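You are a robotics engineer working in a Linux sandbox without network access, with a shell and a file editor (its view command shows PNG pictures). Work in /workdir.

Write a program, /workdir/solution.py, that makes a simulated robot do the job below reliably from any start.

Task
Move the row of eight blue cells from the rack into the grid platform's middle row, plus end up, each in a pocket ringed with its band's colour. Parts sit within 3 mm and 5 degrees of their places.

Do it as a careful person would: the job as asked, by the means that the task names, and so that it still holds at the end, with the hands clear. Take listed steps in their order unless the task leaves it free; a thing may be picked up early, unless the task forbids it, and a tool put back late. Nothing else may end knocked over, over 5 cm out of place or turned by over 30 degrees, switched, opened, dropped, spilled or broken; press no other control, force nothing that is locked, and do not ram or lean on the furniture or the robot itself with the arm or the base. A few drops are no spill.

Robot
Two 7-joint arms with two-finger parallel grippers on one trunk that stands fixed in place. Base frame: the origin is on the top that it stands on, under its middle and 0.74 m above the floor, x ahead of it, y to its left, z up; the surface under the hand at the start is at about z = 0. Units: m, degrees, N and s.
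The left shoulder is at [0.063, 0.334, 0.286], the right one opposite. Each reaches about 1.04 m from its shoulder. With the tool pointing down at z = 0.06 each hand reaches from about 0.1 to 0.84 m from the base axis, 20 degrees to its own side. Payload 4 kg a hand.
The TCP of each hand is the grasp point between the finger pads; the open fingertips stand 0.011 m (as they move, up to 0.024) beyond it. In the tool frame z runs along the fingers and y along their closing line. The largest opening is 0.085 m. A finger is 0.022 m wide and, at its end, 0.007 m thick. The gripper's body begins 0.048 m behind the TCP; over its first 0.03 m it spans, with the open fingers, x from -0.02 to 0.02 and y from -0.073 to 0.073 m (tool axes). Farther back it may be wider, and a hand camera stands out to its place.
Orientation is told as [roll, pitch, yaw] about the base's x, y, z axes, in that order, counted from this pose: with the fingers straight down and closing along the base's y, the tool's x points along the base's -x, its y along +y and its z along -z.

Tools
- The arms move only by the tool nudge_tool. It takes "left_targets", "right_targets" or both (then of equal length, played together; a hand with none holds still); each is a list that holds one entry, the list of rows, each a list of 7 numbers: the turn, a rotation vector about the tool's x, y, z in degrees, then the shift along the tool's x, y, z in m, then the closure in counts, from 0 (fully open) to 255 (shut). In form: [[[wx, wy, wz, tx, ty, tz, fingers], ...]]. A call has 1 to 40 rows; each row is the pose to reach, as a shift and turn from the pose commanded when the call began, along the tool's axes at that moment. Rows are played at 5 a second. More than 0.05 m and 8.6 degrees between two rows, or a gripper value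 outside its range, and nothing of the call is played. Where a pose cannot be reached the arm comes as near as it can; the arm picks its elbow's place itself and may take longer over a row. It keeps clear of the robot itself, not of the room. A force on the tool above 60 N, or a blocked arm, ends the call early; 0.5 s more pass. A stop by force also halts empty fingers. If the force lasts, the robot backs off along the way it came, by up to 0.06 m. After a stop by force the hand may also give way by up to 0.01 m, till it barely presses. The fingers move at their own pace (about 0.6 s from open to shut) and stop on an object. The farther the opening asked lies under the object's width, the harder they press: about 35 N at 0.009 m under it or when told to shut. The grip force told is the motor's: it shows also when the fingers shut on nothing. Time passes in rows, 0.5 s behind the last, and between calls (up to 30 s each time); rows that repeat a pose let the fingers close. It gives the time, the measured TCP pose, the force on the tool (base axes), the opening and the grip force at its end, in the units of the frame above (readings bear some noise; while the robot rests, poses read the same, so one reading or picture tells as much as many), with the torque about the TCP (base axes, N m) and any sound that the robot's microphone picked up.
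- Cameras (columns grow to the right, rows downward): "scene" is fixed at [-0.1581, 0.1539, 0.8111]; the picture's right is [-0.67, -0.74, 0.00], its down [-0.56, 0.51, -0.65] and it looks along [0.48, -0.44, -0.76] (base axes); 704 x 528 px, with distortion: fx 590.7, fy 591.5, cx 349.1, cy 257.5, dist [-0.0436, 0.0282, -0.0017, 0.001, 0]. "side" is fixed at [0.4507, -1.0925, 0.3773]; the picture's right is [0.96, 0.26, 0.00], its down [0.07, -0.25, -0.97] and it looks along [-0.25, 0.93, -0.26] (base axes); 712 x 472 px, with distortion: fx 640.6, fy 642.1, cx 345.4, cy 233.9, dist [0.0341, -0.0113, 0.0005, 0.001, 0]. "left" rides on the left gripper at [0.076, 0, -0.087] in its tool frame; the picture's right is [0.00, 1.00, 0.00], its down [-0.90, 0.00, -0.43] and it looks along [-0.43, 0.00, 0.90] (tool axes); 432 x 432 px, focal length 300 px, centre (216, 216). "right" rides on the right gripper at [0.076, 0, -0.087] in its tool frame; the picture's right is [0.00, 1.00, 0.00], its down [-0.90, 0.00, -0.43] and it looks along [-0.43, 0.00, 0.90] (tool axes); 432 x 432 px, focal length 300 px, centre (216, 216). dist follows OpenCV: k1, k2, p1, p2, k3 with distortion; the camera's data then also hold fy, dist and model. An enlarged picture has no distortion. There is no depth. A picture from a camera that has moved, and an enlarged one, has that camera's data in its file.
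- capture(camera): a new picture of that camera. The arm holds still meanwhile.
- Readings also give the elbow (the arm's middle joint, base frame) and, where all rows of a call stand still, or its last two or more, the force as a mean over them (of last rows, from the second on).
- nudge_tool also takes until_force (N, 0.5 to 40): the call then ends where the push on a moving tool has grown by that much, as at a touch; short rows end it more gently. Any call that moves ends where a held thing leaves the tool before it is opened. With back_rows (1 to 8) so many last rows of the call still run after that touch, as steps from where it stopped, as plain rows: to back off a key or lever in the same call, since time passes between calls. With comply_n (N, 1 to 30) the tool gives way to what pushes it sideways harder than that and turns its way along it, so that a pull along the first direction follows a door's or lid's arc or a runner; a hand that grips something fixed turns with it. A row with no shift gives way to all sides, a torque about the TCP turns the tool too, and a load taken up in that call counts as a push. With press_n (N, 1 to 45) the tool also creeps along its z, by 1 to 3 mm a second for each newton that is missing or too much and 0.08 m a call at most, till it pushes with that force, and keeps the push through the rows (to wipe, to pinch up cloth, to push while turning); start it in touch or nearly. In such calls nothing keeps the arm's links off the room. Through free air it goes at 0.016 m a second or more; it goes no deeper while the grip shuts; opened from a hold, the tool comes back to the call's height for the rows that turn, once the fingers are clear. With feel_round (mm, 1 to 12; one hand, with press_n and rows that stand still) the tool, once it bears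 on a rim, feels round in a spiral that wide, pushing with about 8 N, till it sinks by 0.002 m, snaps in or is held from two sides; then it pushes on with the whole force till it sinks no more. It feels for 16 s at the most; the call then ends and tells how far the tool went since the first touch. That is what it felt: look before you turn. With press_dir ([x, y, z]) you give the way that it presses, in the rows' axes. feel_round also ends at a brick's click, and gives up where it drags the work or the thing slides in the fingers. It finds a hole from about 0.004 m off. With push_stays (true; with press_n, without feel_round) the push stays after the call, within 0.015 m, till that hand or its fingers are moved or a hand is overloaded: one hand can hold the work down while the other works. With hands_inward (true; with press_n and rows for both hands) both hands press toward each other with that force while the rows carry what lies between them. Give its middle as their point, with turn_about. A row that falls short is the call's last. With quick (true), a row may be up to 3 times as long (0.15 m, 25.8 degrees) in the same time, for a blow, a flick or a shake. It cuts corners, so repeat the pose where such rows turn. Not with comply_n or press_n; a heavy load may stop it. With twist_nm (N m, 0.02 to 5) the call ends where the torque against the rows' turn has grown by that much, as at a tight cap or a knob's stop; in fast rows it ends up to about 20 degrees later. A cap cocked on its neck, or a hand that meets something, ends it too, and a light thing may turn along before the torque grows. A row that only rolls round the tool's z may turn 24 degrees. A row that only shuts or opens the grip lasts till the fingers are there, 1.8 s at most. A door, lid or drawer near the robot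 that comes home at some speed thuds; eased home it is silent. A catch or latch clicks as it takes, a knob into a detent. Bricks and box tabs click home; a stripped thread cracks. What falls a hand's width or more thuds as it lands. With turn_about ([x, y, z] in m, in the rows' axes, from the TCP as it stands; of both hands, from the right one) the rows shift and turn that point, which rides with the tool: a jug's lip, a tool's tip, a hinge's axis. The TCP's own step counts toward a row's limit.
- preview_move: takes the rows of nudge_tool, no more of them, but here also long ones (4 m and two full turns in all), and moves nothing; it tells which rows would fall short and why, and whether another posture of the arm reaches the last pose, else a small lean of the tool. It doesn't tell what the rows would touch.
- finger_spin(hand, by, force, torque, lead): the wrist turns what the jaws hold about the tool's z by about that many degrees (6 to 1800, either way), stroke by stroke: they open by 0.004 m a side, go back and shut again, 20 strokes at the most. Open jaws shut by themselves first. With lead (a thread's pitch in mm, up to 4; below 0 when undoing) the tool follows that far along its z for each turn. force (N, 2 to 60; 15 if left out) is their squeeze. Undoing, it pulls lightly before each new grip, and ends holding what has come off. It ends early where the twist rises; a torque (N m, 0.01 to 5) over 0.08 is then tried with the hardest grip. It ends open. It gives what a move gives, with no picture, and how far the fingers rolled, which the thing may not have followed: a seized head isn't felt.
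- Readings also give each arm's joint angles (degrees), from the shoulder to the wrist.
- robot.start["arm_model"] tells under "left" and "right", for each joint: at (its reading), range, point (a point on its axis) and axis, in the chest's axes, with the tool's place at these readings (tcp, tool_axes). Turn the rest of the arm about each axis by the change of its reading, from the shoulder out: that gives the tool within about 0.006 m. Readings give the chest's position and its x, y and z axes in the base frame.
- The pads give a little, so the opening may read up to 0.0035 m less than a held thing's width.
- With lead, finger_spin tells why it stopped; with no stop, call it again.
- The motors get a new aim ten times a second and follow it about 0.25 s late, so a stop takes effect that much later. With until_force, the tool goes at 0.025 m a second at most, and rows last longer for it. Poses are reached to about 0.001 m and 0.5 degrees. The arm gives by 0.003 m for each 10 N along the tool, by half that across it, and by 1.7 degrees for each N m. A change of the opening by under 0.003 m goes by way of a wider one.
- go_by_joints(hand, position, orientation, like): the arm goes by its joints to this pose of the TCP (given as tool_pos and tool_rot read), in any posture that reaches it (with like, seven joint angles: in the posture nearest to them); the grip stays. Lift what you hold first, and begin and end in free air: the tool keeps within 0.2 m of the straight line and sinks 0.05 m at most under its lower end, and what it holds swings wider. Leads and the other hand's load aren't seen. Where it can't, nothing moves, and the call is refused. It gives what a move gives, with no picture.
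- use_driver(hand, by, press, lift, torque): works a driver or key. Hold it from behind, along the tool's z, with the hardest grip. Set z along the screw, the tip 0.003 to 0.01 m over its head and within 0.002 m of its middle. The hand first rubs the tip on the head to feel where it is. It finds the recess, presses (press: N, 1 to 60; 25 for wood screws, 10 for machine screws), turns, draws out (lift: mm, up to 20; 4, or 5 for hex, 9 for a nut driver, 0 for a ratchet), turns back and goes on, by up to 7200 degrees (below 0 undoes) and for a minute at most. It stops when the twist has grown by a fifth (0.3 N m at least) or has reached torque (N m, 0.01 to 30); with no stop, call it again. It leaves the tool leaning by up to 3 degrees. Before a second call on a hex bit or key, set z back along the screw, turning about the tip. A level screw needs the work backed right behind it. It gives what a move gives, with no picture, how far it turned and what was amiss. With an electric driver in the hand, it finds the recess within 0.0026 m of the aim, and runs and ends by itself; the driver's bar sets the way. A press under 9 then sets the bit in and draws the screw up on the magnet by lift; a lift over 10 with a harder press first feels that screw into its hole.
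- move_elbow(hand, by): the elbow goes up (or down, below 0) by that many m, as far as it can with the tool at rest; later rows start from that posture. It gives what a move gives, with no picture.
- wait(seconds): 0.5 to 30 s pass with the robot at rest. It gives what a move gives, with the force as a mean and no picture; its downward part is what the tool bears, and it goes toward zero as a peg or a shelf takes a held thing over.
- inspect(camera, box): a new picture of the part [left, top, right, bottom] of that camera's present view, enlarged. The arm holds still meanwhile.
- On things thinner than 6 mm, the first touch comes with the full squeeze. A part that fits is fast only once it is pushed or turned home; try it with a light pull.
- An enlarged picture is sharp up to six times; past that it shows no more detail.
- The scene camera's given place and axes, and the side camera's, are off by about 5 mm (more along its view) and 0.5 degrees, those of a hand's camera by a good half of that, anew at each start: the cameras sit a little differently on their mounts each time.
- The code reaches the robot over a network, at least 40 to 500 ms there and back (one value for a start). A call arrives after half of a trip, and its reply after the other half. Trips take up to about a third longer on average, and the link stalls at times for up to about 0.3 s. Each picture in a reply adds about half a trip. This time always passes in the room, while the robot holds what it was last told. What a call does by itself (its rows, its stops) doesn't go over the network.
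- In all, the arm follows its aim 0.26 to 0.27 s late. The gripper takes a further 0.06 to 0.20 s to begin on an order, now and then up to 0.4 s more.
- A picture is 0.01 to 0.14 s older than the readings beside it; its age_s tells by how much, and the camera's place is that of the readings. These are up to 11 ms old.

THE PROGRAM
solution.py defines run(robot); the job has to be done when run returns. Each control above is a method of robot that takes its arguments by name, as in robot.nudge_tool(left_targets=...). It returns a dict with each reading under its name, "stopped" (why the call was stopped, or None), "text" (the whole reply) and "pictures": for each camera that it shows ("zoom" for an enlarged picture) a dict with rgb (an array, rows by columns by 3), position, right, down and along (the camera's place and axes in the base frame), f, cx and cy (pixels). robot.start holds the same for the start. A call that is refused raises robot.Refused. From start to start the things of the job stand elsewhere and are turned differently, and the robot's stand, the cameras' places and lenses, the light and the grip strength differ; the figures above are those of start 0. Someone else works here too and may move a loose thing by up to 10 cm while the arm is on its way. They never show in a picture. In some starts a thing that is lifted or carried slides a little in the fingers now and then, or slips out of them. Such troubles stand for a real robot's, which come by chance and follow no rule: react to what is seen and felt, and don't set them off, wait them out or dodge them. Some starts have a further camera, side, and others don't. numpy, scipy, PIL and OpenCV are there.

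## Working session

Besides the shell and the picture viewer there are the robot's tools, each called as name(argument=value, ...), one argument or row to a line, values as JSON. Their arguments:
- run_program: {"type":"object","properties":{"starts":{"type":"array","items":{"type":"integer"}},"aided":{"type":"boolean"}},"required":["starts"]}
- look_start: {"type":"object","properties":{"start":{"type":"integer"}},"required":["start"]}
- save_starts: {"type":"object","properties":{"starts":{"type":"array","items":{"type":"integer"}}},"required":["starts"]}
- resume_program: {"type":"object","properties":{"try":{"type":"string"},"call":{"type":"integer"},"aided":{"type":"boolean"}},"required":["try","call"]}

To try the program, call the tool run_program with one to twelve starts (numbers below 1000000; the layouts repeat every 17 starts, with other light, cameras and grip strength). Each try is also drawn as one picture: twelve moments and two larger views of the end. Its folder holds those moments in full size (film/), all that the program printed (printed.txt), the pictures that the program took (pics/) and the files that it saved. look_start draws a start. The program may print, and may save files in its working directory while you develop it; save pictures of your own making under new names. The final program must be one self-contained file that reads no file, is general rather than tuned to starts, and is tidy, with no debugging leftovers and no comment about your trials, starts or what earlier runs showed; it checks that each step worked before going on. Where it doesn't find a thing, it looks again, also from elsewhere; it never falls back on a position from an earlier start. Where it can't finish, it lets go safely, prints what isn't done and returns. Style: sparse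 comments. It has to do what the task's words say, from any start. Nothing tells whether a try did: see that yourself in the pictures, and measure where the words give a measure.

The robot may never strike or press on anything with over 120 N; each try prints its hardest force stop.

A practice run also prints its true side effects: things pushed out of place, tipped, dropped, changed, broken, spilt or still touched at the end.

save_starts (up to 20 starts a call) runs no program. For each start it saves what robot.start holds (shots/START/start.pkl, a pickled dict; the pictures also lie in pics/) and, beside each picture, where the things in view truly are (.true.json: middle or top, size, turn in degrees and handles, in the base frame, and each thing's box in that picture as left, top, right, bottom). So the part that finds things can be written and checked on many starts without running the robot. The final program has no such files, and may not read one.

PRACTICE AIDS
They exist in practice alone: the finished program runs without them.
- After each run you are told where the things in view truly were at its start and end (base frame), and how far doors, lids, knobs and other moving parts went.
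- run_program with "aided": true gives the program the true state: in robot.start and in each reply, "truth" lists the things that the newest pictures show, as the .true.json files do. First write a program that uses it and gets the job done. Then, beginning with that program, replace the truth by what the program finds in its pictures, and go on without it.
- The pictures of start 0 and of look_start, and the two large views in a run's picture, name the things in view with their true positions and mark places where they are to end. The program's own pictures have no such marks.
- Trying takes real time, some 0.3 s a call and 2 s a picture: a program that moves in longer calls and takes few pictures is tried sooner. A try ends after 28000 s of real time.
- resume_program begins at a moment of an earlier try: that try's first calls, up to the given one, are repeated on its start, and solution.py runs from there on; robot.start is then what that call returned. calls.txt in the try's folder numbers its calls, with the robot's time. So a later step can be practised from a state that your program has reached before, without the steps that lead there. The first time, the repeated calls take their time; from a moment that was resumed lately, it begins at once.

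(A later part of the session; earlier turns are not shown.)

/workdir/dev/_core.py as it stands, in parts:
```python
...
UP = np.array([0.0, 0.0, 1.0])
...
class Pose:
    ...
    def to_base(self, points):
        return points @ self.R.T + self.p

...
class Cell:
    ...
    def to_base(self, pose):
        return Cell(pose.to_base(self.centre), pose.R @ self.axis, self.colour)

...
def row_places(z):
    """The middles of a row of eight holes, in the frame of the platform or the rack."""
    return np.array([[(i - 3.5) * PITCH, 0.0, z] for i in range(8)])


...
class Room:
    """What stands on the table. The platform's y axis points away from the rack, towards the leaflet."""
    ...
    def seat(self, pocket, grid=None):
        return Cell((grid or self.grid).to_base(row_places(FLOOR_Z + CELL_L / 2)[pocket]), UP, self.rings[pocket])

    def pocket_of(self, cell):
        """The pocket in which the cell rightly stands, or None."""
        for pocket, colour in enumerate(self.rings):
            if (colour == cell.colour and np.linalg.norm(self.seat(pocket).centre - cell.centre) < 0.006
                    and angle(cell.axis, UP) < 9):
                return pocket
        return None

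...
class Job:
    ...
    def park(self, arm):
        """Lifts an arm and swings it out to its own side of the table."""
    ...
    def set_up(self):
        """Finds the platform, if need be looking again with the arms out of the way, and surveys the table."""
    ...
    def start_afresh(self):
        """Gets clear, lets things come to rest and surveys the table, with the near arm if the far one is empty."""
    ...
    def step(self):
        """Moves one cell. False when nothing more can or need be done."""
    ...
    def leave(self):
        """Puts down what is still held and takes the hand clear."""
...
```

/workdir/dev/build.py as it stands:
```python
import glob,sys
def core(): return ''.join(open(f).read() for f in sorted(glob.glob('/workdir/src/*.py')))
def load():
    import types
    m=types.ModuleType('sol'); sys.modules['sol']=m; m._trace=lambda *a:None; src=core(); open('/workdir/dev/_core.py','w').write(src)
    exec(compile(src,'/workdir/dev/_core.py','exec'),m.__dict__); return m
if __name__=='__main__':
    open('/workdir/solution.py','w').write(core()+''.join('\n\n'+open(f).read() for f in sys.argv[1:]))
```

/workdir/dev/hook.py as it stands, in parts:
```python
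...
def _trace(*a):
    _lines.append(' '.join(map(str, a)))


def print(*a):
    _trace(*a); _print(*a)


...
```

run_program(
  starts=[209,212,213,214,215,216,218,220,206],
)

```text
start 209: the program ran to its end; ended at 432 s after 228 calls; force stops 0; side effects: none; picture: runs/012_start209/film.png
truly, at the start (base frame, m): green-banded cell middle [0.44, 0.354, 0.035], turned -52.0 degrees; red-banded cell middle [0.261, 0.313, 0.035], turned 60.0 degrees; white-banded cell middle [0.397, 0.397, 0.035], turned 28.0 degrees; yellow-banded cell middle [0.293, 0.373, 0.035], turned 51.0 degrees; white-banded cell middle [0.223, 0.276, 0.035], turned 141.0 degrees; red-banded cell middle [0.279, 0.149, 0.047], turned 169.0 degrees; green-banded cell middle [0.062, 0.11, 0.035], turned -88.0 degrees; yellow-banded cell middle [0.151, 0.206, 0.035], turned 45.0 degrees; leaflet middle [0.53, -0.15, 0.133], turned -138.0 degrees; cell rack middle [0.262, 0.233, 0.02], turned -135.0 degrees
truly, at the end (base frame, m): green-banded cell middle [0.356, 0.108, 0.047], turned -22.0 degrees; red-banded cell middle [0.449, 0.201, 0.047], turned -27.0 degrees; white-banded cell middle [0.294, 0.046, 0.047], turned 23.0 degrees; yellow-banded cell middle [0.419, 0.171, 0.047], turned -22.0 degrees; white-banded cell middle [0.262, 0.015, 0.047], turned 67.0 degrees; red-banded cell middle [0.48, 0.232, 0.047], turned 172.0 degrees; green-banded cell middle [0.325, 0.077, 0.047], turned -128.0 degrees; yellow-banded cell middle [0.386, 0.14, 0.047], turned -22.0 degrees; cell rack middle [0.262, 0.233, 0.02], turned -135.0 degrees; leaflet middle [0.53, -0.15, 0.133], turned -138.0 degrees
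Done: all eight cells are in place.
real 560 cpu 51

start 212: the program ran to its end; ended at 330 s after 222 calls; force stops 0; side effects: none; picture: runs/012_start212/film.png
truly, at the start (base frame, m): green-banded cell middle [0.281, -0.131, 0.044], turned 114.0 degrees; red-banded cell middle [0.407, -0.254, 0.035], turned 99.0 degrees; white-banded cell middle [0.176, -0.246, 0.035], turned 66.0 degrees; yellow-banded cell middle [0.274, -0.266, 0.035], turned -16.0 degrees; white-banded cell middle [0.142, -0.138, 0.035], turned 62.0 degrees; red-banded cell middle [0.221, -0.131, 0.044], turned 45.0 degrees; green-banded cell middle [0.54, -0.237, 0.035], turned -123.0 degrees; yellow-banded cell middle [0.461, -0.274, 0.035], turned -75.0 degrees; leaflet middle [0.437, 0.198, 0.133], turned 6.0 degrees; cell rack middle [0.35, -0.181, 0.02], turned 0.0 degrees; red tape roll middle [0.75, 0.23, 0.007], turned 0.0 degrees
truly, at the end (base frame, m): green-banded cell middle [0.415, -0.025, 0.047], turned 31.0 degrees; red-banded cell middle [0.195, -0.025, 0.047], turned 100.0 degrees; white-banded cell middle [0.504, -0.025, 0.047], turned -14.0 degrees; yellow-banded cell middle [0.327, -0.025, 0.047], turned -11.0 degrees; white-banded cell middle [0.459, -0.025, 0.047], turned 52.0 degrees; red-banded cell middle [0.239, -0.025, 0.047], turned -22.0 degrees; green-banded cell middle [0.372, -0.025, 0.047], turned -53.0 degrees; yellow-banded cell middle [0.284, -0.025, 0.047], turned -28.0 degrees; cell rack middle [0.35, -0.181, 0.02], turned 0.0 degrees; leaflet middle [0.437, 0.198, 0.133], turned 6.0 degrees
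Done: all eight cells are in place.
real 480 cpu 46

start 213: the program ran to its end; ended at 393 s after 246 calls; force stops 0; side effects: none; picture: runs/012_start213/film.png
truly, at the start (base frame, m): green-banded cell middle [0.075, -0.099, 0.035], turned 116.0 degrees; red-banded cell middle [0.286, -0.211, 0.035], turned 36.0 degrees; white-banded cell middle [0.091, -0.203, 0.035], turned 48.0 degrees; yellow-banded cell middle [0.37, -0.202, 0.035], turned 155.0 degrees; white-banded cell middle [0.339, -0.063, 0.047], turned -96.0 degrees; red-banded cell middle [0.51, -0.157, 0.035], turned 30.0 degrees; green-banded cell middle [0.236, -0.08, 0.044], turned -58.0 degrees; yellow-banded cell middle [0.454, -0.13, 0.053], turned 14.0 degrees; cell rack middle [0.3, -0.13, 0.02], turned 0.0 degrees; leaflet middle [0.418, 0.347, 0.133], turned -5.0 degrees
truly, at the end (base frame, m): green-banded cell middle [0.366, 0.026, 0.047], turned -171.0 degrees; red-banded cell middle [0.19, 0.026, 0.047], turned 11.0 degrees; white-banded cell middle [0.453, 0.025, 0.047], turned -37.0 degrees; yellow-banded cell middle [0.278, 0.025, 0.047], turned 85.0 degrees; white-banded cell middle [0.41, 0.025, 0.047], turned -48.0 degrees; red-banded cell middle [0.146, 0.025, 0.047], turned 30.0 degrees; green-banded cell middle [0.322, 0.024, 0.047], turned -140.0 degrees; yellow-banded cell middle [0.234, 0.024, 0.047], turned 62.0 degrees; cell rack middle [0.3, -0.13, 0.02], turned 0.0 degrees; leaflet middle [0.418, 0.347, 0.133], turned -5.0 degrees
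Done: all eight cells are in place.
real 545 cpu 61

start 214: the program ran to its end; ended at 383 s after 239 calls; force stops 0; side effects: none; picture: runs/012_start214/film.png
truly, at the start (base frame, m): green-banded cell middle [0.643, 0.211, 0.035], turned 45.0 degrees; red-banded cell middle [0.263, 0.238, 0.035], turned 43.0 degrees; white-banded cell middle [0.574, 0.257, 0.035], turned -120.0 degrees; yellow-banded cell middle [0.401, 0.249, 0.035], turned -174.0 degrees; white-banded cell middle [0.426, 0.131, 0.044], turned 100.0 degrees; red-banded cell middle [0.28, 0.131, 0.044], turned 103.0 degrees; green-banded cell middle [0.517, 0.273, 0.035], turned 18.0 degrees; yellow-banded cell middle [0.489, 0.131, 0.044], turned -59.0 degrees; leaflet middle [0.427, -0.244, 0.133], turned 177.0 degrees; cell rack middle [0.4, 0.181, 0.02], turned -180.0 degrees
truly, at the end (base frame, m): green-banded cell middle [0.377, 0.025, 0.047], turned 45.0 degrees; red-banded cell middle [0.554, 0.026, 0.047], turned 30.0 degrees; white-banded cell middle [0.291, 0.025, 0.047], turned -145.0 degrees; yellow-banded cell middle [0.466, 0.025, 0.047], turned -102.0 degrees; white-banded cell middle [0.246, 0.026, 0.047], turned 18.0 degrees; red-banded cell middle [0.511, 0.025, 0.047], turned 27.0 degrees; green-banded cell middle [0.334, 0.026, 0.047], turned 18.0 degrees; yellow-banded cell middle [0.422, 0.026, 0.047], turned -122.0 degrees; cell rack middle [0.4, 0.181, 0.02], turned 180.0 degrees; leaflet middle [0.427, -0.244, 0.133], turned 177.0 degrees
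Done: all eight cells are in place.
real 559 cpu 65

start 215: the program ran to its end; ended at 385 s after 253 calls; force stops 0; side effects: none; picture: runs/012_start215/film.png
truly, at the start (base frame, m): green-banded cell middle [0.354, 0.061, 0.047], turned -155.0 degrees; red-banded cell middle [0.396, 0.225, 0.035], turned -105.0 degrees; white-banded cell middle [0.144, 0.215, 0.035], turned 51.0 degrees; yellow-banded cell middle [0.281, 0.184, 0.035], turned -84.0 degrees; white-banded cell middle [0.343, 0.222, 0.035], turned 8.0 degrees; red-banded cell middle [0.505, 0.151, 0.035], turned -5.0 degrees; green-banded cell middle [0.082, 0.135, 0.035], turned -40.0 degrees; yellow-banded cell middle [0.154, 0.057, 0.047], turned 33.0 degrees; cell rack middle [0.3, 0.13, 0.02], turned 180.0 degrees
truly, at the end (base frame, m): green-banded cell middle [0.278, -0.026, 0.047], turned 158.0 degrees; red-banded cell middle [0.454, -0.025, 0.047], turned -104.0 degrees; white-banded cell middle [0.146, -0.026, 0.047], turned 103.0 degrees; yellow-banded cell middle [0.322, -0.025, 0.047], turned -153.0 degrees; white-banded cell middle [0.189, -0.025, 0.047], turned 10.0 degrees; red-banded cell middle [0.41, -0.026, 0.047], turned -2.0 degrees; green-banded cell middle [0.234, -0.025, 0.047], turned 173.0 degrees; yellow-banded cell middle [0.366, -0.025, 0.047], turned 75.0 degrees; cell rack middle [0.3, 0.13, 0.02], turned -180.0 degrees; leaflet middle [0.393, -0.341, 0.133], turned -177.0 degrees
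Done: all eight cells are in place.
real 548 cpu 54

start 216: the program ran to its end; ended at 335 s after 227 calls; force stops 0; side effects: none; picture: runs/012_start216/film.png
truly, at the start (base frame, m): green-banded cell middle [0.37, 0.277, 0.035], turned -71.0 degrees; red-banded cell middle [0.564, 0.139, 0.035], turned 61.0 degrees; white-banded cell middle [0.161, 0.131, 0.043], turned -30.0 degrees; yellow-banded cell middle [0.275, 0.247, 0.035], turned -128.0 degrees; white-banded cell middle [0.136, 0.245, 0.035], turned 7.0 degrees; red-banded cell middle [0.515, 0.265, 0.035], turned 86.0 degrees; green-banded cell middle [0.426, 0.239, 0.035], turned -40.0 degrees; yellow-banded cell middle [0.27, 0.131, 0.044], turned -24.0 degrees; cell rack middle [0.35, 0.181, 0.02], turned 180.0 degrees; leaflet middle [0.418, -0.239, 0.133], turned 169.0 degrees
truly, at the end (base frame, m): green-banded cell middle [0.328, 0.026, 0.047], turned -71.0 degrees; red-banded cell middle [0.504, 0.025, 0.047], turned 62.0 degrees; white-banded cell middle [0.24, 0.025, 0.047], turned 44.0 degrees; yellow-banded cell middle [0.416, 0.026, 0.047], turned -53.0 degrees; white-banded cell middle [0.197, 0.025, 0.047], turned 53.0 degrees; red-banded cell middle [0.46, 0.025, 0.047], turned 86.0 degrees; green-banded cell middle [0.283, 0.025, 0.047], turned -110.0 degrees; yellow-banded cell middle [0.372, 0.025, 0.047], turned -102.0 degrees; cell rack middle [0.35, 0.181, 0.02], turned 180.0 degrees; leaflet middle [0.418, -0.239, 0.133], turned 169.0 degrees
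Done: all eight cells are in place.
real 465 cpu 43

start 218: the program ran to its end; ended at 361 s after 221 calls; force stops 0; side effects: none; picture: runs/012_start218/film.png
truly, at the start (base frame, m): green-banded cell middle [0.523, 0.46, 0.035], turned -75.0 degrees; red-banded cell middle [0.328, 0.393, 0.035], turned 111.0 degrees; white-banded cell middle [0.275, 0.327, 0.035], turned -64.0 degrees; yellow-banded cell middle [0.459, 0.36, 0.044], turned 82.0 degrees; white-banded cell middle [0.207, 0.308, 0.035], turned 58.0 degrees; red-banded cell middle [0.395, 0.21, 0.047], turned -175.0 degrees; green-banded cell middle [0.156, 0.262, 0.035], turned 51.0 degrees; yellow-banded cell middle [0.143, 0.195, 0.035], turned -55.0 degrees; leaflet middle [0.621, 0.01, 0.133], turned -127.0 degrees; cell rack middle [0.332, 0.304, 0.02], turned -135.0 degrees
truly, at the end (base frame, m): green-banded cell middle [0.426, 0.178, 0.047], turned -73.0 degrees; red-banded cell middle [0.52, 0.273, 0.047], turned -179.0 degrees; white-banded cell middle [0.365, 0.117, 0.047], turned -140.0 degrees; yellow-banded cell middle [0.458, 0.211, 0.047], turned 21.0 degrees; white-banded cell middle [0.333, 0.086, 0.047], turned -47.0 degrees; red-banded cell middle [0.55, 0.303, 0.047], turned -175.0 degrees; green-banded cell middle [0.396, 0.148, 0.047], turned -8.0 degrees; yellow-banded cell middle [0.489, 0.242, 0.047], turned -130.0 degrees; cell rack middle [0.332, 0.304, 0.02], turned -135.0 degrees; leaflet middle [0.621, 0.01, 0.133], turned -127.0 degrees; red tape roll middle [0.339, -0.269, 0.007], turned -135.0 degrees; green tape roll middle [0.371, -0.357, 0.007], turned -135.0 degrees
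Done: all eight cells are in place.
real 483 cpu 44

start 220: the program ran to its end; ended at 525 s after 318 calls; force stops 0; side effects: none; picture: runs/012_start220/film.png
truly, at the start (base frame, m): green-banded cell middle [0.384, 0.271, 0.035], turned 153.0 degrees; red-banded cell middle [0.155, 0.243, 0.035], turned -129.0 degrees; white-banded cell middle [0.473, 0.256, 0.035], turned 98.0 degrees; yellow-banded cell middle [0.2, 0.114, 0.047], turned -117.0 degrees; white-banded cell middle [0.215, 0.251, 0.035], turned -160.0 degrees; red-banded cell middle [0.292, 0.109, 0.047], turned 145.0 degrees; green-banded cell middle [0.537, 0.259, 0.035], turned -33.0 degrees; yellow-banded cell middle [0.318, 0.243, 0.035], turned 24.0 degrees; cell rack middle [0.35, 0.18, 0.02], turned 180.0 degrees; leaflet middle [0.403, -0.232, 0.133], turned 170.0 degrees
truly, at the end (base frame, m): green-banded cell middle [0.284, 0.025, 0.047], turned 153.0 degrees; red-banded cell middle [0.46, 0.024, 0.047], turned -116.0 degrees; white-banded cell middle [0.239, 0.025, 0.047], turned 66.0 degrees; yellow-banded cell middle [0.416, 0.026, 0.047], turned -70.0 degrees; white-banded cell middle [0.196, 0.026, 0.047], turned -91.0 degrees; red-banded cell middle [0.504, 0.024, 0.047], turned 141.0 degrees; green-banded cell middle [0.328, 0.025, 0.047], turned -44.0 degrees; yellow-banded cell middle [0.372, 0.026, 0.047], turned -39.0 degrees; cell rack middle [0.35, 0.18, 0.02], turned 180.0 degrees; leaflet middle [0.403, -0.232, 0.133], turned 170.0 degrees
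Looking again: the cell has slipped out of the fingers
Looking again: the cell has slipped out of the fingers
Looking again: the cell has slipped out of the fingers
Done: all eight cells are in place.
real 686 cpu 66

start 206: the program ran to its end; ended at 419 s after 238 calls; force stops 0; side effects: none; picture: runs/012_start206/film.png
truly, at the start (base frame, m): green-banded cell middle [0.189, -0.229, 0.035], turned -125.0 degrees; red-banded cell middle [0.328, -0.226, 0.035], turned -14.0 degrees; white-banded cell middle [0.391, -0.081, 0.044], turned 80.0 degrees; yellow-banded cell middle [0.308, -0.08, 0.044], turned -95.0 degrees; white-banded cell middle [0.218, -0.06, 0.047], turned 73.0 degrees; red-banded cell middle [0.39, -0.194, 0.035], turned 104.0 degrees; green-banded cell middle [0.259, -0.229, 0.035], turned 123.0 degrees; yellow-banded cell middle [0.503, -0.191, 0.035], turned 13.0 degrees; leaflet middle [0.426, 0.23, 0.133], turned -2.0 degrees; cell rack middle [0.3, -0.131, 0.02], turned 0.0 degrees
truly, at the end (base frame, m): green-banded cell middle [0.365, 0.025, 0.047], turned -130.0 degrees; red-banded cell middle [0.146, 0.025, 0.047], turned -16.0 degrees; white-banded cell middle [0.453, 0.025, 0.047], turned -29.0 degrees; yellow-banded cell middle [0.277, 0.025, 0.047], turned -177.0 degrees; white-banded cell middle [0.409, 0.025, 0.047], turned 33.0 degrees; red-banded cell middle [0.19, 0.025, 0.047], turned 32.0 degrees; green-banded cell middle [0.322, 0.024, 0.047], turned 123.0 degrees; yellow-banded cell middle [0.233, 0.025, 0.047], turned -48.0 degrees; cell rack middle [0.3, -0.131, 0.02], turned 0.0 degrees; leaflet middle [0.426, 0.23, 0.133], turned -2.0 degrees
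Done: all eight cells are in place.
real 552 cpu 53
```

```bash
cd /workdir && python3 dev/stats.py runs/012_*
```

```text
012_start206 takes 8 aside 0 in 8 max [0.9 0.5 1.3] aims 22 held min 0.70 slid 0 stray 0 hover [0.77 0.57] conf [0.75 0.72] sup 32 short 0 joints 1 stops 0 surveys 2 caps 48
012_start209 takes 8 aside 0 in 8 max [1.  0.9 2.4] aims 21 held min 0.73 slid 0 stray 0 hover [0.8 0.8] conf [0.75 0.74] sup 17 short 0 joints 1 stops 0 surveys 2 caps 47
012_start212 takes 8 aside 0 in 8 max [0.6 0.5 1.3] aims 18 held min 0.64 slid 0 stray 0 hover [0.79 0.81] conf [0.65 0.79] sup 34 short 0 joints 0 stops 0 surveys 2 caps 44
012_start213 takes 8 aside 0 in 8 max [0.7 0.8 1.3] aims 24 held min 0.63 slid 0 stray 0 hover [0.81 0.84] conf [0.75 0.83] sup 22 short 0 joints 2 stops 0 surveys 2 caps 50
012_start214 takes 8 aside 0 in 8 max [1.  0.6 1.7] aims 21 held min 0.66 slid 1 stray 0 hover [0.74 0.61] conf [0.73 0.69] sup 20 short 0 joints 2 stops 0 surveys 2 caps 47
012_start215 takes 8 aside 0 in 8 max [1.1 1.2 2.3] aims 28 held min 0.56 slid 1 stray 0 hover [0.74 0.77] conf [0.58 0.72] sup 0 short 0 joints 0 stops 0 surveys 2 caps 54
012_start216 takes 8 aside 0 in 8 max [1.5 1.  2. ] aims 20 held min 0.59 slid 0 stray 0 hover [0.76 0.79] conf [0.6  0.71] sup 0 short 0 joints 0 stops 0 surveys 2 caps 46
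012_start218 takes 8 aside 0 in 8 max [0.8 0.7 1.2] aims 18 held min 0.67 slid 2 stray 0 hover [0.8  0.73] conf [0.67 0.75] sup 26 short 0 joints 0 stops 0 surveys 2 caps 44
012_start220 takes 11 aside 0 in 8 max [0.8 0.8 1.7] aims 22 held min 0.67 slid 1 stray 0 hover [0.73 0.79] conf [0.64 0.75] sup 0 short 0 joints 2 stops 2 surveys 5 caps 63
```

View /workdir/runs/012_start220/film.png

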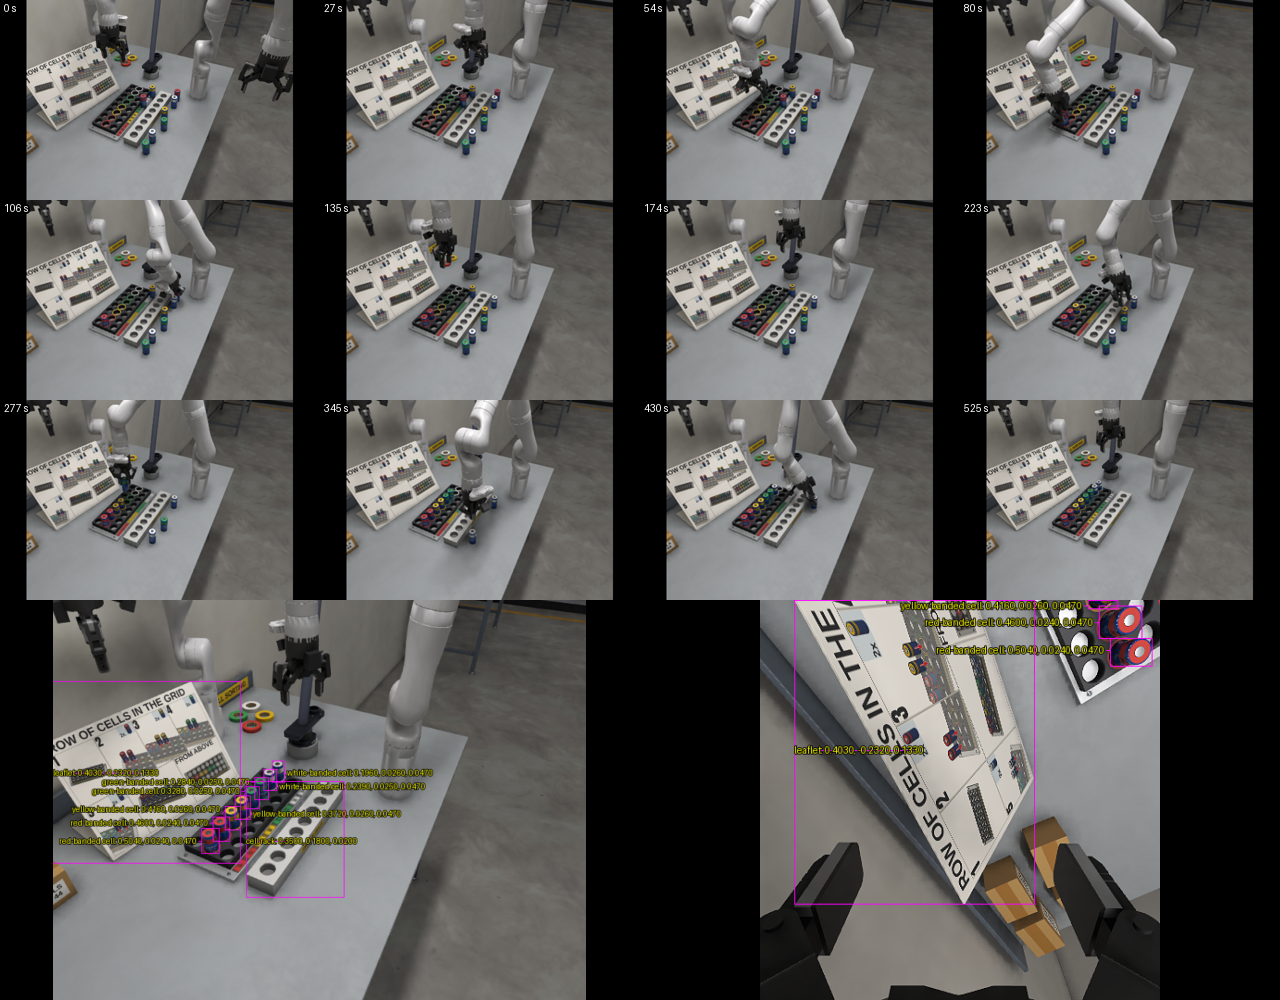

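```bash
cd /workdir && grep -n -B7 -A3 "slipped" runs/012_start220/trace.txt | grep -v "every row" | cut -c1-260; grep -E "^(take|rack)" runs/012_start220/trace.txt | cut -c1-250
```

```text
134-      cell_at yellow [199.1 114.9  46.8] [-0.002  0.001  1.   ] moved [-0.2  0.8  0.2] 0.75 0.85
135-      stray 0
136-   #84 nudge l 2  t 141.2 [0.1992, 0.1138, 0.1235] [82.1, 18.8, 27.4, 128.1, -7.2, 44.9, 25.1] 0.0566 [-0.1, 0.3, 0.6] 
137-   #85 nudge l 3 {'until_force': 7} t 144.4 [0.1994, 0.1155, 0.0661] [78.1, 27.7, 24.0, 131.7, -14.1, 33.1, 32.1] 0.056 [-0.1, 0.8, 0.6] 
138-   #86 nudge l 1  t 146.3 [0.1994, 0.1153, 0.0662] [78.1, 27.7, 24.0, 131.7, -14.1, 33.1, 32.1] 0.032 [0.4, 0.4, 0.1] 
139-   #87 nudge l 4  t 148.6 [0.1992, 0.1145, 0.1685] [83.8, 12.7, 28.6, 124.0, -3.5, 54.5, 22.0] 0.0 [0.0, 0.7, -0.4] {'stopped': 'stopped in row 4 (left hand): the held thing left the tool; the commanded pose is now the measured one', 'stopped in row 4 (lef
140-   #88 nudge l 1  t 149.9 [0.1992, 0.1145, 0.1685] [83.8, 12.7, 28.6, 124.0, -3.5, 54.5, 22.0] 0.0062 [-0.1, 0.3, 0.3] 
141:Looking again: the cell has slipped out of the fingers
142-   #89 wait r  {'seconds': 2} t 152.6 [0.449, -0.2339, 0.4195] [25.1, 11.8, 15.2, 72.7, -3.1, 95.7, 135.8] 0.0853 [0.6, -0.5, 0.4] 
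143-   #90 nudge l 2  t 153.7 [0.1992, 0.1145, 0.1685] [83.8, 12.7, 28.6, 124.0, -3.5, 54.5, 22.0] 0.0062 [0.1, -0.3, 0.0] 
--
331-      cell_at white [472.8 256.2  35.4] [0. 0. 1.] moved [0.2 0.1 0.4] 0.81 0.84
332-      stray 0
333-   #204 nudge l 2  t 338.2 [0.4732, 0.2559, 0.1226] [23.9, 28.9, 19.3, 107.7, -12.4, 45.5, -58.2] 0.056 [-0.8, -1.5, 0.3] 
334-   #205 nudge l 3 {'until_force': 7} t 341.9 [0.473, 0.2562, 0.0559] [20.9, 36.1, 15.8, 111.3, -16.5, 34.6, -54.5] 0.056 [-0.7, 0.3, 0.4] 
335-   #206 nudge l 1  t 343.0 [0.4721, 0.2558, 0.0562] [20.7, 36.2, 15.6, 111.0, -16.6, 35.2, -54.3] 0.0321 [-1.1, -0.2, 0.4] 
336-   #207 nudge l 4  t 344.6 [0.474, 0.2572, 0.1692] [24.1, 24.5, 20.2, 104.0, -10.7, 53.5, -59.2] 0.0 [0.2, 0.3, -0.4] 
337-   #208 nudge l 1  t 345.9 [0.474, 0.2572, 0.1689] [24.1, 24.6, 20.2, 103.9, -10.7, 53.5, -59.2] 0.0063 [0.4, 0.2, 0.1] 
338:Looking again: the cell has slipped out of the fingers
339-   #209 wait r  {'seconds': 2} t 348.6 [0.449, -0.2339, 0.4195] [25.0, 11.8, 15.0, 72.7, -3.1, 95.7, 135.8] 0.0853 [-0.4, 0.4, -0.6] 
340-   #210 nudge l 2  t 349.8 [0.474, 0.2572, 0.1689] [24.1, 24.6, 20.2, 103.9, -10.7, 53.5, -59.2] 0.0063 [-0.2, -0.1, 0.7] 
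--
414-      cell_at white [213.7 252.1  35.6] [-0.002  0.005  1.   ] moved [-0.2  0.8  0.6] 0.84 0.80
415-      stray 0
416-   #256 nudge l 2  t 426.3 [0.2183, 0.2459, 0.1252] [41.1, 24.1, -2.2, 127.6, 11.1, 57.6, 8.1] 0.0557 [0.4, 0.3, -0.6] 
417-   #257 nudge l 3 {'until_force': 7} t 429.9 [0.2178, 0.2466, 0.0607] [42.2, 34.6, -0.1, 130.3, 12.2, 44.6, 6.5] 0.0557 [-0.8, 0.7, 0.7] 
418-   #258 nudge l 1  t 431.8 [0.2178, 0.2467, 0.0607] [42.3, 34.6, -0.1, 130.3, 12.3, 44.6, 6.5] 0.0318 [-0.5, -0.1, 0.6] 
419-   #259 nudge l 4  t 434.0 [0.2145, 0.2466, 0.1762] [41.0, 16.5, -2.3, 124.5, 9.5, 68.0, 10.7] 0.0001 [0.0, 0.1, 0.4] {'stopped': 'stopped in row 4 (left hand): the held thing left the tool; the commanded pose is now the measured one', 'stopped in row 4 (l
420-   #260 nudge l 1  t 435.4 [0.2144, 0.2466, 0.1761] [41.0, 16.5, -2.3, 124.5, 9.5, 68.0, 10.7] 0.0063 [0.6, -0.8, -0.4] 
421:Looking again: the cell has slipped out of the fingers
422-   #261 wait r  {'seconds': 2} t 438.1 [0.449, -0.2339, 0.4195] [24.9, 11.8, 15.0, 72.7, -3.1, 95.7, 135.8] 0.0853 [0.1, 0.6, -0.9] 
423-   #262 nudge l 2  t 439.2 [0.2144, 0.2466, 0.1761] [41.0, 16.5, -2.3, 124.5, 9.5, 68.0, 10.7] 0.0063 [-0.9, 0.0, 0.0] 
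rack [  -0. -154.    0.] g[383 272  35   0] y[199 114  47   0] r[154 244  35   0] g[536 260  35   0] r[292 109  47   0] y[317 243  35   0] w[214 251  35   0] w[473 256  35   0]
take left red [292. 109.  47.] cost 0.4 True [-0.17 -0.   -0.98] 0.056
take left red [154. 244.  35.] cost 2.6 True [-0.5  -0.   -0.87] 0.056
take left yellow [199. 114.  47.] cost 0.4 True [-0.17 -0.   -0.98] 0.056
rack [  -0. -154.    0.] r0 r1 g[383 272  35   0] y[190 109  47   0] g[536 259  35   0] y[317 243  35   0] w[214 251  35   0] w[473 256  35   0]
take left yellow [190. 109.  47.] cost 0.5 True [-0.17 -0.   -0.98] 0.056
take left yellow [317. 243.  35.] cost 0.7 True [-0.34 -0.   -0.94] 0.056
take left green [536. 259.  35.] cost 0.1 True [-0. -0. -1.] 0.056
take left green [383. 272.  35.] cost 0.4 True [-0.17 -0.   -0.98] 0.056
take left white [473. 256.  35.] cost 0.2 True [-0. -0. -1.] 0.056
rack [  -0. -154.    0.] r0 r1 y2 y3 g4 g5 w[214 251  35   0] w[474 258  35   0]
take left white [474. 258.  35.] cost 0.2 True [-0. -0. -1.] 0.056
take left white [214. 251.  35.] cost 1.3 True [-0.5  -0.   -0.87] 0.056
rack [   0. -154.    0.] r0 r1 y2 y3 g4 g5 w6 w[221 249  35   0]
take left white [221. 249.  35.] cost 1.2 True [-0.5  -0.   -0.87] 0.056
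rack [  -0. -154.    0.] r0 r1 y2 y3 g4 g5 w6 w7
```

```bash
cd /workdir && for r in 214 215 218 220; do echo $r; grep -E "^      held" runs/012_start$r/trace.txt | awk -F'|' '{n=split($1,a," "); m=split($2,b," "); if (b[m]>a[n]+0.07) print}' | cut -c1-220; done
```

```text
214
      held [ 8.2  0.2 31.9] tip 28.2 moved [-0.1  0.2  0.7] 0.81 | [ 7.8  0.2 32.3] tip 27.5 moved [-0.6  0.2  1. ] 0.89 |
215
      held [ 6.6 -0.7 22.1] tip 30.0 moved [ 0.1 -0.7 -0.8] 0.76 | [ 6.5 -0.8 22.2] tip 30.3 moved [ 0.1 -0.8 -0.6] 0.84 |
218
      held [ 9.   0.1 23.3] tip 37.4 moved [-0.5  0.1 -0.9] 0.54 | [ 8.9  0.1 24.8] tip 40.3 moved [-0.6  0.1  0.6] 0.74 |
      held [ 8.8  0.2 25.4] tip 40.4 moved [-0.1  0.1  0.6] 0.63 | [ 9.   0.1 25. ] tip 39.8 moved [ 0.1 -0.   0.2] 0.78 |
220
      held [ 3.3 -0.5 22.4] tip -0.2 moved [ 1.6 -0.5  2.2] 0.60 | [ 2.1 -0.5 25.2] tip 0.5 moved [ 0.4 -0.5  5. ] 0.84 |
```

```bash
cd /workdir && for r in runs/012_*; do echo -n "${r##*start} "; grep -m1 -E "^rack" $r/trace.txt | tr -s ' '; done; sed -n 1,60p dev/replay.py
```

```text
206 rack [ 0. -156. 0.] g[ 190 -228 35 0] y[309 -80 44 29] g[ 260 -228 35 0] r[ 391 -193 35 0] r[ 329 -225 35 0] y[ 504 -190 35 0] w[392 -80 44 26] w[219 -59 47 0]
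209 rack [ -0. -156. 0.] g[ 62 110 35 0] y[151 206 35 0] g[440 354 35 0] y[293 374 35 0] r[279 149 47 0] r[261 313 35 0] w[223 277 35 0] w[397 398 35 0]
212 rack [ 0. -156. 0.] y[ 272 -267 35 0] y[ 459 -275 35 0] g[ 279 -132 44 27] r[ 405 -254 35 0] r[ 219 -132 44 28] g[ 538 -238 35 0] w[ 174 -247 35 0] w[ 140 -139 35 0]
213 rack [ 0. -156. 0.] r[ 287 -211 35 0] g[ 76 -99 35 0] g[238 -81 44 24] y[ 371 -202 35 0] r[ 511 -157 35 0] y[ 456 -129 53 0] w[ 92 -203 35 0] w[341 -63 47 0]
214 rack [ -0. -156. 0.] y[401 250 35 0] y[489 132 43 27] r[280 132 43 30] g[517 274 35 0] r[263 238 35 0] g[643 212 35 0] w[425 132 43 27] w[574 258 35 0]
215 rack [ -0. -154. 0.] r[396 225 35 0] g[ 82 135 35 0] y[155 57 47 0] g[354 61 47 0] y[281 183 35 0] r[505 151 35 0] w[144 215 35 0] w[343 222 35 0]
216 rack [ 0. -156. 0.] y[269 131 43 24] r[564 139 35 0] y[275 246 35 0] g[425 238 35 0] g[369 277 35 0] r[514 265 35 0] w[135 245 35 0] w[160 132 43 20]
218 rack [ -0. -156. 0.] g[156 262 35 0] g[523 460 35 0] y[458 361 44 30] y[143 195 35 0] r[328 393 35 0] r[395 210 48 0] w[207 308 35 0] w[275 327 35 0]
220 rack [ -0. -154. 0.] g[383 272 35 0] y[199 114 47 0] r[154 244 35 0] g[536 260 35 0] r[292 109 47 0] y[317 243 35 0] w[214 251 35 0] w[473 256 35 0]
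from t_cells import *
import re
def shots(run):
    """every hand picture of a job run: call number, View, truth, arm width"""
    start,log=pickle.load(open(run+'/log.pkl','rb')); rb=types.SimpleNamespace(start=start)
    arms={k:S.Arm(rb,k) for k in('left','right')}; mounts={k:np.zeros(6) for k in arms}; out={}; cam=None; grid=None
    lines=open(run+'/trace.txt').read().split('\n')
    for l in lines:
        m=re.match(r"   #\d+ capture \{'camera': '(\w+)'",l)
        if m: cam=m[1]
        m=re.match(r"rings \w+ \d+ \d+ \[(.*?)\] \[(.*?)\]",l)
        if m and cam in mounts: mounts[cam][:]=np.array(m[2].split(),float)/1e3
    for i,(n,k,r) in enumerate(log):
        if r is None: continue
        if 'left_tool_pos' in r:
            for a in arms.values(): a.reading=r
        if r.get('pictures') and k['camera'] in arms:
            c=k['camera']; out[i+1]=types.SimpleNamespace(n=i+1,zoom=n=='inspect',pic=list(r['pictures'].values())[0],mount=mounts[c],arm=S.copy(arms[c]),truth=[t for t in r.get('truth',[]) if t['name'].endswith('banded cell')])
    return out
def view(s): return S.View(s.pic,s.mount,s.arm)
def held_truth(s):
    c=[t for t in s.truth if np.linalg.norm(np.array(t['centre'])-s.arm.pose.p)<.06]
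    return min(c,key=lambda t:np.linalg.norm(np.array(t['centre'])-s.arm.pose.p)) if c and .028<s.arm.width<.036 else None
```

```bash
cd /workdir && cat > dev/refill.py <<'EOF'
_job_run = run


class _Restart:
    def __init__(s, robot, start):
        s._r, s.start, s.Refused = robot, start, robot.Refused
    def __getattr__(s, name):
        return getattr(s._r, name)


def _again(robot, job):
    for arm in job.arms:
        job.park(arm)
    start = dict(robot.start); start.update(robot.wait(seconds=1))
    start['pictures'] = {c: robot.capture(camera=c)['pictures'][c] for c in robot.start['pictures']}
    _trace('PHASE2')
    _job_run(_Restart(robot, start))


def run(robot):
    global OVER_RIM
    keep = Room.seat, Job.aim, Job.confirm, OVER_RIM
    order = np.random.default_rng(int(abs(robot.start['left_tool_pos'][0]) * 1e4)).permutation(8)
    Room.seat = lambda s, k, grid=None: Cell((grid or s.grid).to_base(row_places(0.053)[order[k]] + [0, -0.1555, 0]), UP, s.rings[k])
    Job.aim = lambda s, view, pocket, close: keep[1](s, view, pocket, True)
    Job.confirm = lambda s, pocket: s.room.cells.append(s.room.seat(pocket))
    OVER_RIM = 0.027 * UP
    job = Job(robot)
    try:
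        job.set_up()
        for _ in range(14):
            try:
                if all(job.room.pocket_of(c) is not None for c in job.room.cells) and job.held is None:
                    break
                job.step()
            except Setback as e:
                print('refill:', e); job.start_afresh()
        job.leave()
    finally:
        Room.seat, Job.aim, Job.confirm, OVER_RIM = keep
    _again(robot, job)
EOF
python3 dev/build.py dev/refill.py dev/hook.py
```

```text
(no output)
```

run_program(
  starts=[8,14],
  aided=true,
)

```text
start 8: the program ran to its end; ended at 857 s after 490 calls; force stops 0; side effects: none; picture: runs/013_start8/film.png
truly, at the start (base frame, m): green-banded cell middle [0.281, -0.131, 0.044], turned 114.0 degrees; red-banded cell middle [0.407, -0.254, 0.035], turned 99.0 degrees; white-banded cell middle [0.176, -0.246, 0.035], turned 66.0 degrees; yellow-banded cell middle [0.274, -0.266, 0.035], turned -16.0 degrees; white-banded cell middle [0.142, -0.138, 0.035], turned 62.0 degrees; red-banded cell middle [0.221, -0.131, 0.044], turned 45.0 degrees; green-banded cell middle [0.54, -0.237, 0.035], turned -123.0 degrees; yellow-banded cell middle [0.461, -0.274, 0.035], turned -75.0 degrees; cell rack middle [0.35, -0.181, 0.02], turned 0.0 degrees; leaflet middle [0.437, 0.198, 0.133], turned 6.0 degrees
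truly, at the end (base frame, m): green-banded cell middle [0.415, -0.025, 0.047], turned 29.0 degrees; red-banded cell middle [0.196, -0.024, 0.047], turned 95.0 degrees; white-banded cell middle [0.503, -0.025, 0.047], turned 3.0 degrees; yellow-banded cell middle [0.327, -0.025, 0.047], turned -28.0 degrees; white-banded cell middle [0.46, -0.025, 0.047], turned -44.0 degrees; red-banded cell middle [0.24, -0.025, 0.047], turned 53.0 degrees; green-banded cell middle [0.372, -0.024, 0.047], turned -76.0 degrees; yellow-banded cell middle [0.283, -0.025, 0.047], turned -78.0 degrees; cell rack middle [0.35, -0.178, 0.02], turned 0.0 degrees; leaflet middle [0.437, 0.198, 0.133], turned 6.0 degrees
Looking again: the cell has slipped out of the fingers
Done: all eight cells are in place.
real 1076 cpu 94

start 14: the program ran to its end; ended at 695 s after 453 calls; force stops 0; side effects: none; picture: runs/013_start14/film.png
truly, at the start (base frame, m): green-banded cell middle [0.523, 0.46, 0.035], turned -75.0 degrees; red-banded cell middle [0.328, 0.393, 0.035], turned 111.0 degrees; white-banded cell middle [0.275, 0.327, 0.035], turned -64.0 degrees; yellow-banded cell middle [0.459, 0.36, 0.044], turned 82.0 degrees; white-banded cell middle [0.207, 0.308, 0.035], turned 58.0 degrees; red-banded cell middle [0.395, 0.21, 0.047], turned -175.0 degrees; green-banded cell middle [0.156, 0.262, 0.035], turned 51.0 degrees; yellow-banded cell middle [0.143, 0.195, 0.035], turned -55.0 degrees; leaflet middle [0.621, 0.01, 0.133], turned -127.0 degrees; cell rack middle [0.332, 0.304, 0.02], turned -135.0 degrees
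truly, at the end (base frame, m): green-banded cell middle [0.426, 0.179, 0.047], turned -72.0 degrees; red-banded cell middle [0.52, 0.273, 0.047], turned 104.0 degrees; white-banded cell middle [0.364, 0.116, 0.047], turned 21.0 degrees; yellow-banded cell middle [0.458, 0.21, 0.047], turned 31.0 degrees; white-banded cell middle [0.333, 0.086, 0.047], turned -82.0 degrees; red-banded cell middle [0.55, 0.303, 0.047], turned -130.0 degrees; green-banded cell middle [0.395, 0.147, 0.047], turned 145.0 degrees; yellow-banded cell middle [0.489, 0.242, 0.047], turned -65.0 degrees; cell rack middle [0.332, 0.304, 0.02], turned -135.0 degrees; leaflet middle [0.621, 0.01, 0.133], turned -127.0 degrees; red tape roll middle [0.339, -0.269, 0.007], turned -135.0 degrees; green tape roll middle [0.371, -0.357, 0.007], turned -135.0 degrees
Done: all eight cells are in place.
real 953 cpu 95
```

```bash
cd /workdir && for s in 8 14; do echo == $s; awk '/PHASE2/{p=1} p' runs/013_start$s/trace.txt | grep -E "^(take|rack|rings|Look|aside)|stray [1-9]" | tr -s ' ' | cut -c1-200; done; grep -n -B3 "PHASE2" runs/013_start8/trace.txt | cut -c1-120; grep -n -B4 "slipped" runs/013_start8/trace.txt | cut -c1-200; ls runs/013_start8/pics | grep -v json | grep -E "scene|side"
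```

```text
== 8
rings right 4 601 [350.1 -23.9 0. ] [ 0.6 -0.6 3.1 -0.7 0.6 1.8]
rings right 6 958 [349.9 -23.6 0. ] [ 1.1 -1.8 2.8 -3.2 -0.7 0.6]
rack [ 6. -410. 0.] g[ 328 -179 53 0] r[ 283 -178 54 0] y[ 197 -178 53 0] r[ 503 -179 53 0] y[ 372 -180 53 0] g[ 416 -179 54 0] w[ 240 -178 53 0] w[ 460 -179 53 0]
take right red [ 503. -179. 53.] cost 0.3 True [-0. -0. -1.] 0.056
take right red [ 283. -178. 54.] cost 0.4 True [-0.17 -0. -0.98] 0.056
take right yellow [ 372. -180. 53.] cost 0.2 True [-0. -0. -1.] 0.056
take right yellow [ 197. -178. 53.] cost 0.9 True [-0.34 -0. -0.94] 0.056
take right green [ 416. -179. 54.] cost 0.1 True [-0. -0. -1.] 0.056
take right green [ 328. -179. 53.] cost 0.3 True [-0.17 -0. -0.98] 0.056
take right white [ 460. -179. 53.] cost 0.1 True [-0. -0. -1.] 0.056
take right white [ 240. -178. 53.] cost 0.5 True [-0.17 -0. -0.98] 0.056
Looking again: the cell has slipped out of the fingers
rings right 4 283 [349.9 -23.4 -0. ] [ 1.1 -1.8 2.8 -3.2 -0.7 0.6]
rack [ -0. -152. 0.] r0 r1 y2 y3 g4 g5 w6 w[ 239 -177 53 0]
take right white [ 239. -177. 53.] cost 0.7 True [-0.17 -0. -0.98] 0.056
rings right 4 253 [349.8 -23.5 -0. ] [ 1.1 -1.8 2.8 -3.2 -0.7 0.6]
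rack [ -0. -154. 0.] r0 r1 y2 y3 g4 g5 w6 w7
== 14
rings left 4 616 [441.4 194.3 0. ] [-1.2 -1.7 0.7 2.9 -2.3 -1. ]
rings left 6 975 [441.5 194.2 0. ] [-1.4 -1.9 0.6 2.6 -1.7 -0.6]
rack [ -6. -410. 0.] g[409 381 53 0] g[347 319 53 0] r[441 413 53 0] y[284 257 53 0] y[254 225 53 0] r[377 351 54 0] w[223 195 53 0] w[316 289 53 0]
take left red [441. 413. 53.] cost 0.1 True [-0. -0. -1.] 0.056
take left red [377. 351. 54.] cost 0.4 True [-0.17 -0. -0.98] 0.056
take left yellow [284. 257. 53.] cost 0.7 True [-0.34 -0. -0.94] 0.056
take left yellow [254. 225. 53.] cost 0.8 True [-0.34 -0. -0.94] 0.056
take left green [409. 381. 53.] cost 0.2 True [-0. -0. -1.] 0.056
take left green [347. 319. 53.] cost 0.4 True [-0.17 -0. -0.98] 0.056
take left white [316. 289. 53.] cost 0.4 True [-0.17 -0. -0.98] 0.056
take left white [223. 195. 53.] cost 0.6 True [-0.34 -0. -0.94] 0.056
rings left 4 254 [441.6 194.4 -0. ] [-1.4 -1.9 0.6 2.6 -1.7 -0.6]
rack [ -0. -156. 0.] r0 r1 y2 y3 g4 g5 w6 w7
331-   #212 capture {'camera': 'right'} 
332-   #213 capture {'camera': 'left'} 
333-   #214 capture {'camera': 'side'} 
334:PHASE2
665-   #424 nudge r 3 {'until_force': 7} t 747.7 [0.2423, -0.1773, 0.0735] [76.2, 30.9, 50.5, 135.0, -35.2, 40.4, 39.5] 0.0561 [-0.3, -0.4, -0.5] 
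666-   #425 nudge r 1  t 748.9 [0.2423, -0.1771, 0.0737] [76.8, 30.8, 50.6, 135.0, -35.0, 40.1, 39.1] 0.0319 [-0.8, -0.1, 0.2] 
667-   #426 nudge r 4  t 751.0 [0.2419, -0.1772, 0.1688] [94.0, 16.4, 67.0, 127.8, -15.9, 56.5, 20.9] 0.0002 [-0.4, -0.3, 0.2] {'stopped': 'stopped in row 4 (right hand): the held thing left the tool;
668-   #427 nudge r 1  t 752.3 [0.2418, -0.1773, 0.1687] [94.0, 16.5, 67.0, 127.8, -15.9, 56.5, 20.9] 0.0058 [0.3, 0.3, 0.8] 
669:Looking again: the cell has slipped out of the fingers
000_scene.png
000_side.png
249_scene.png
252_side.png
```

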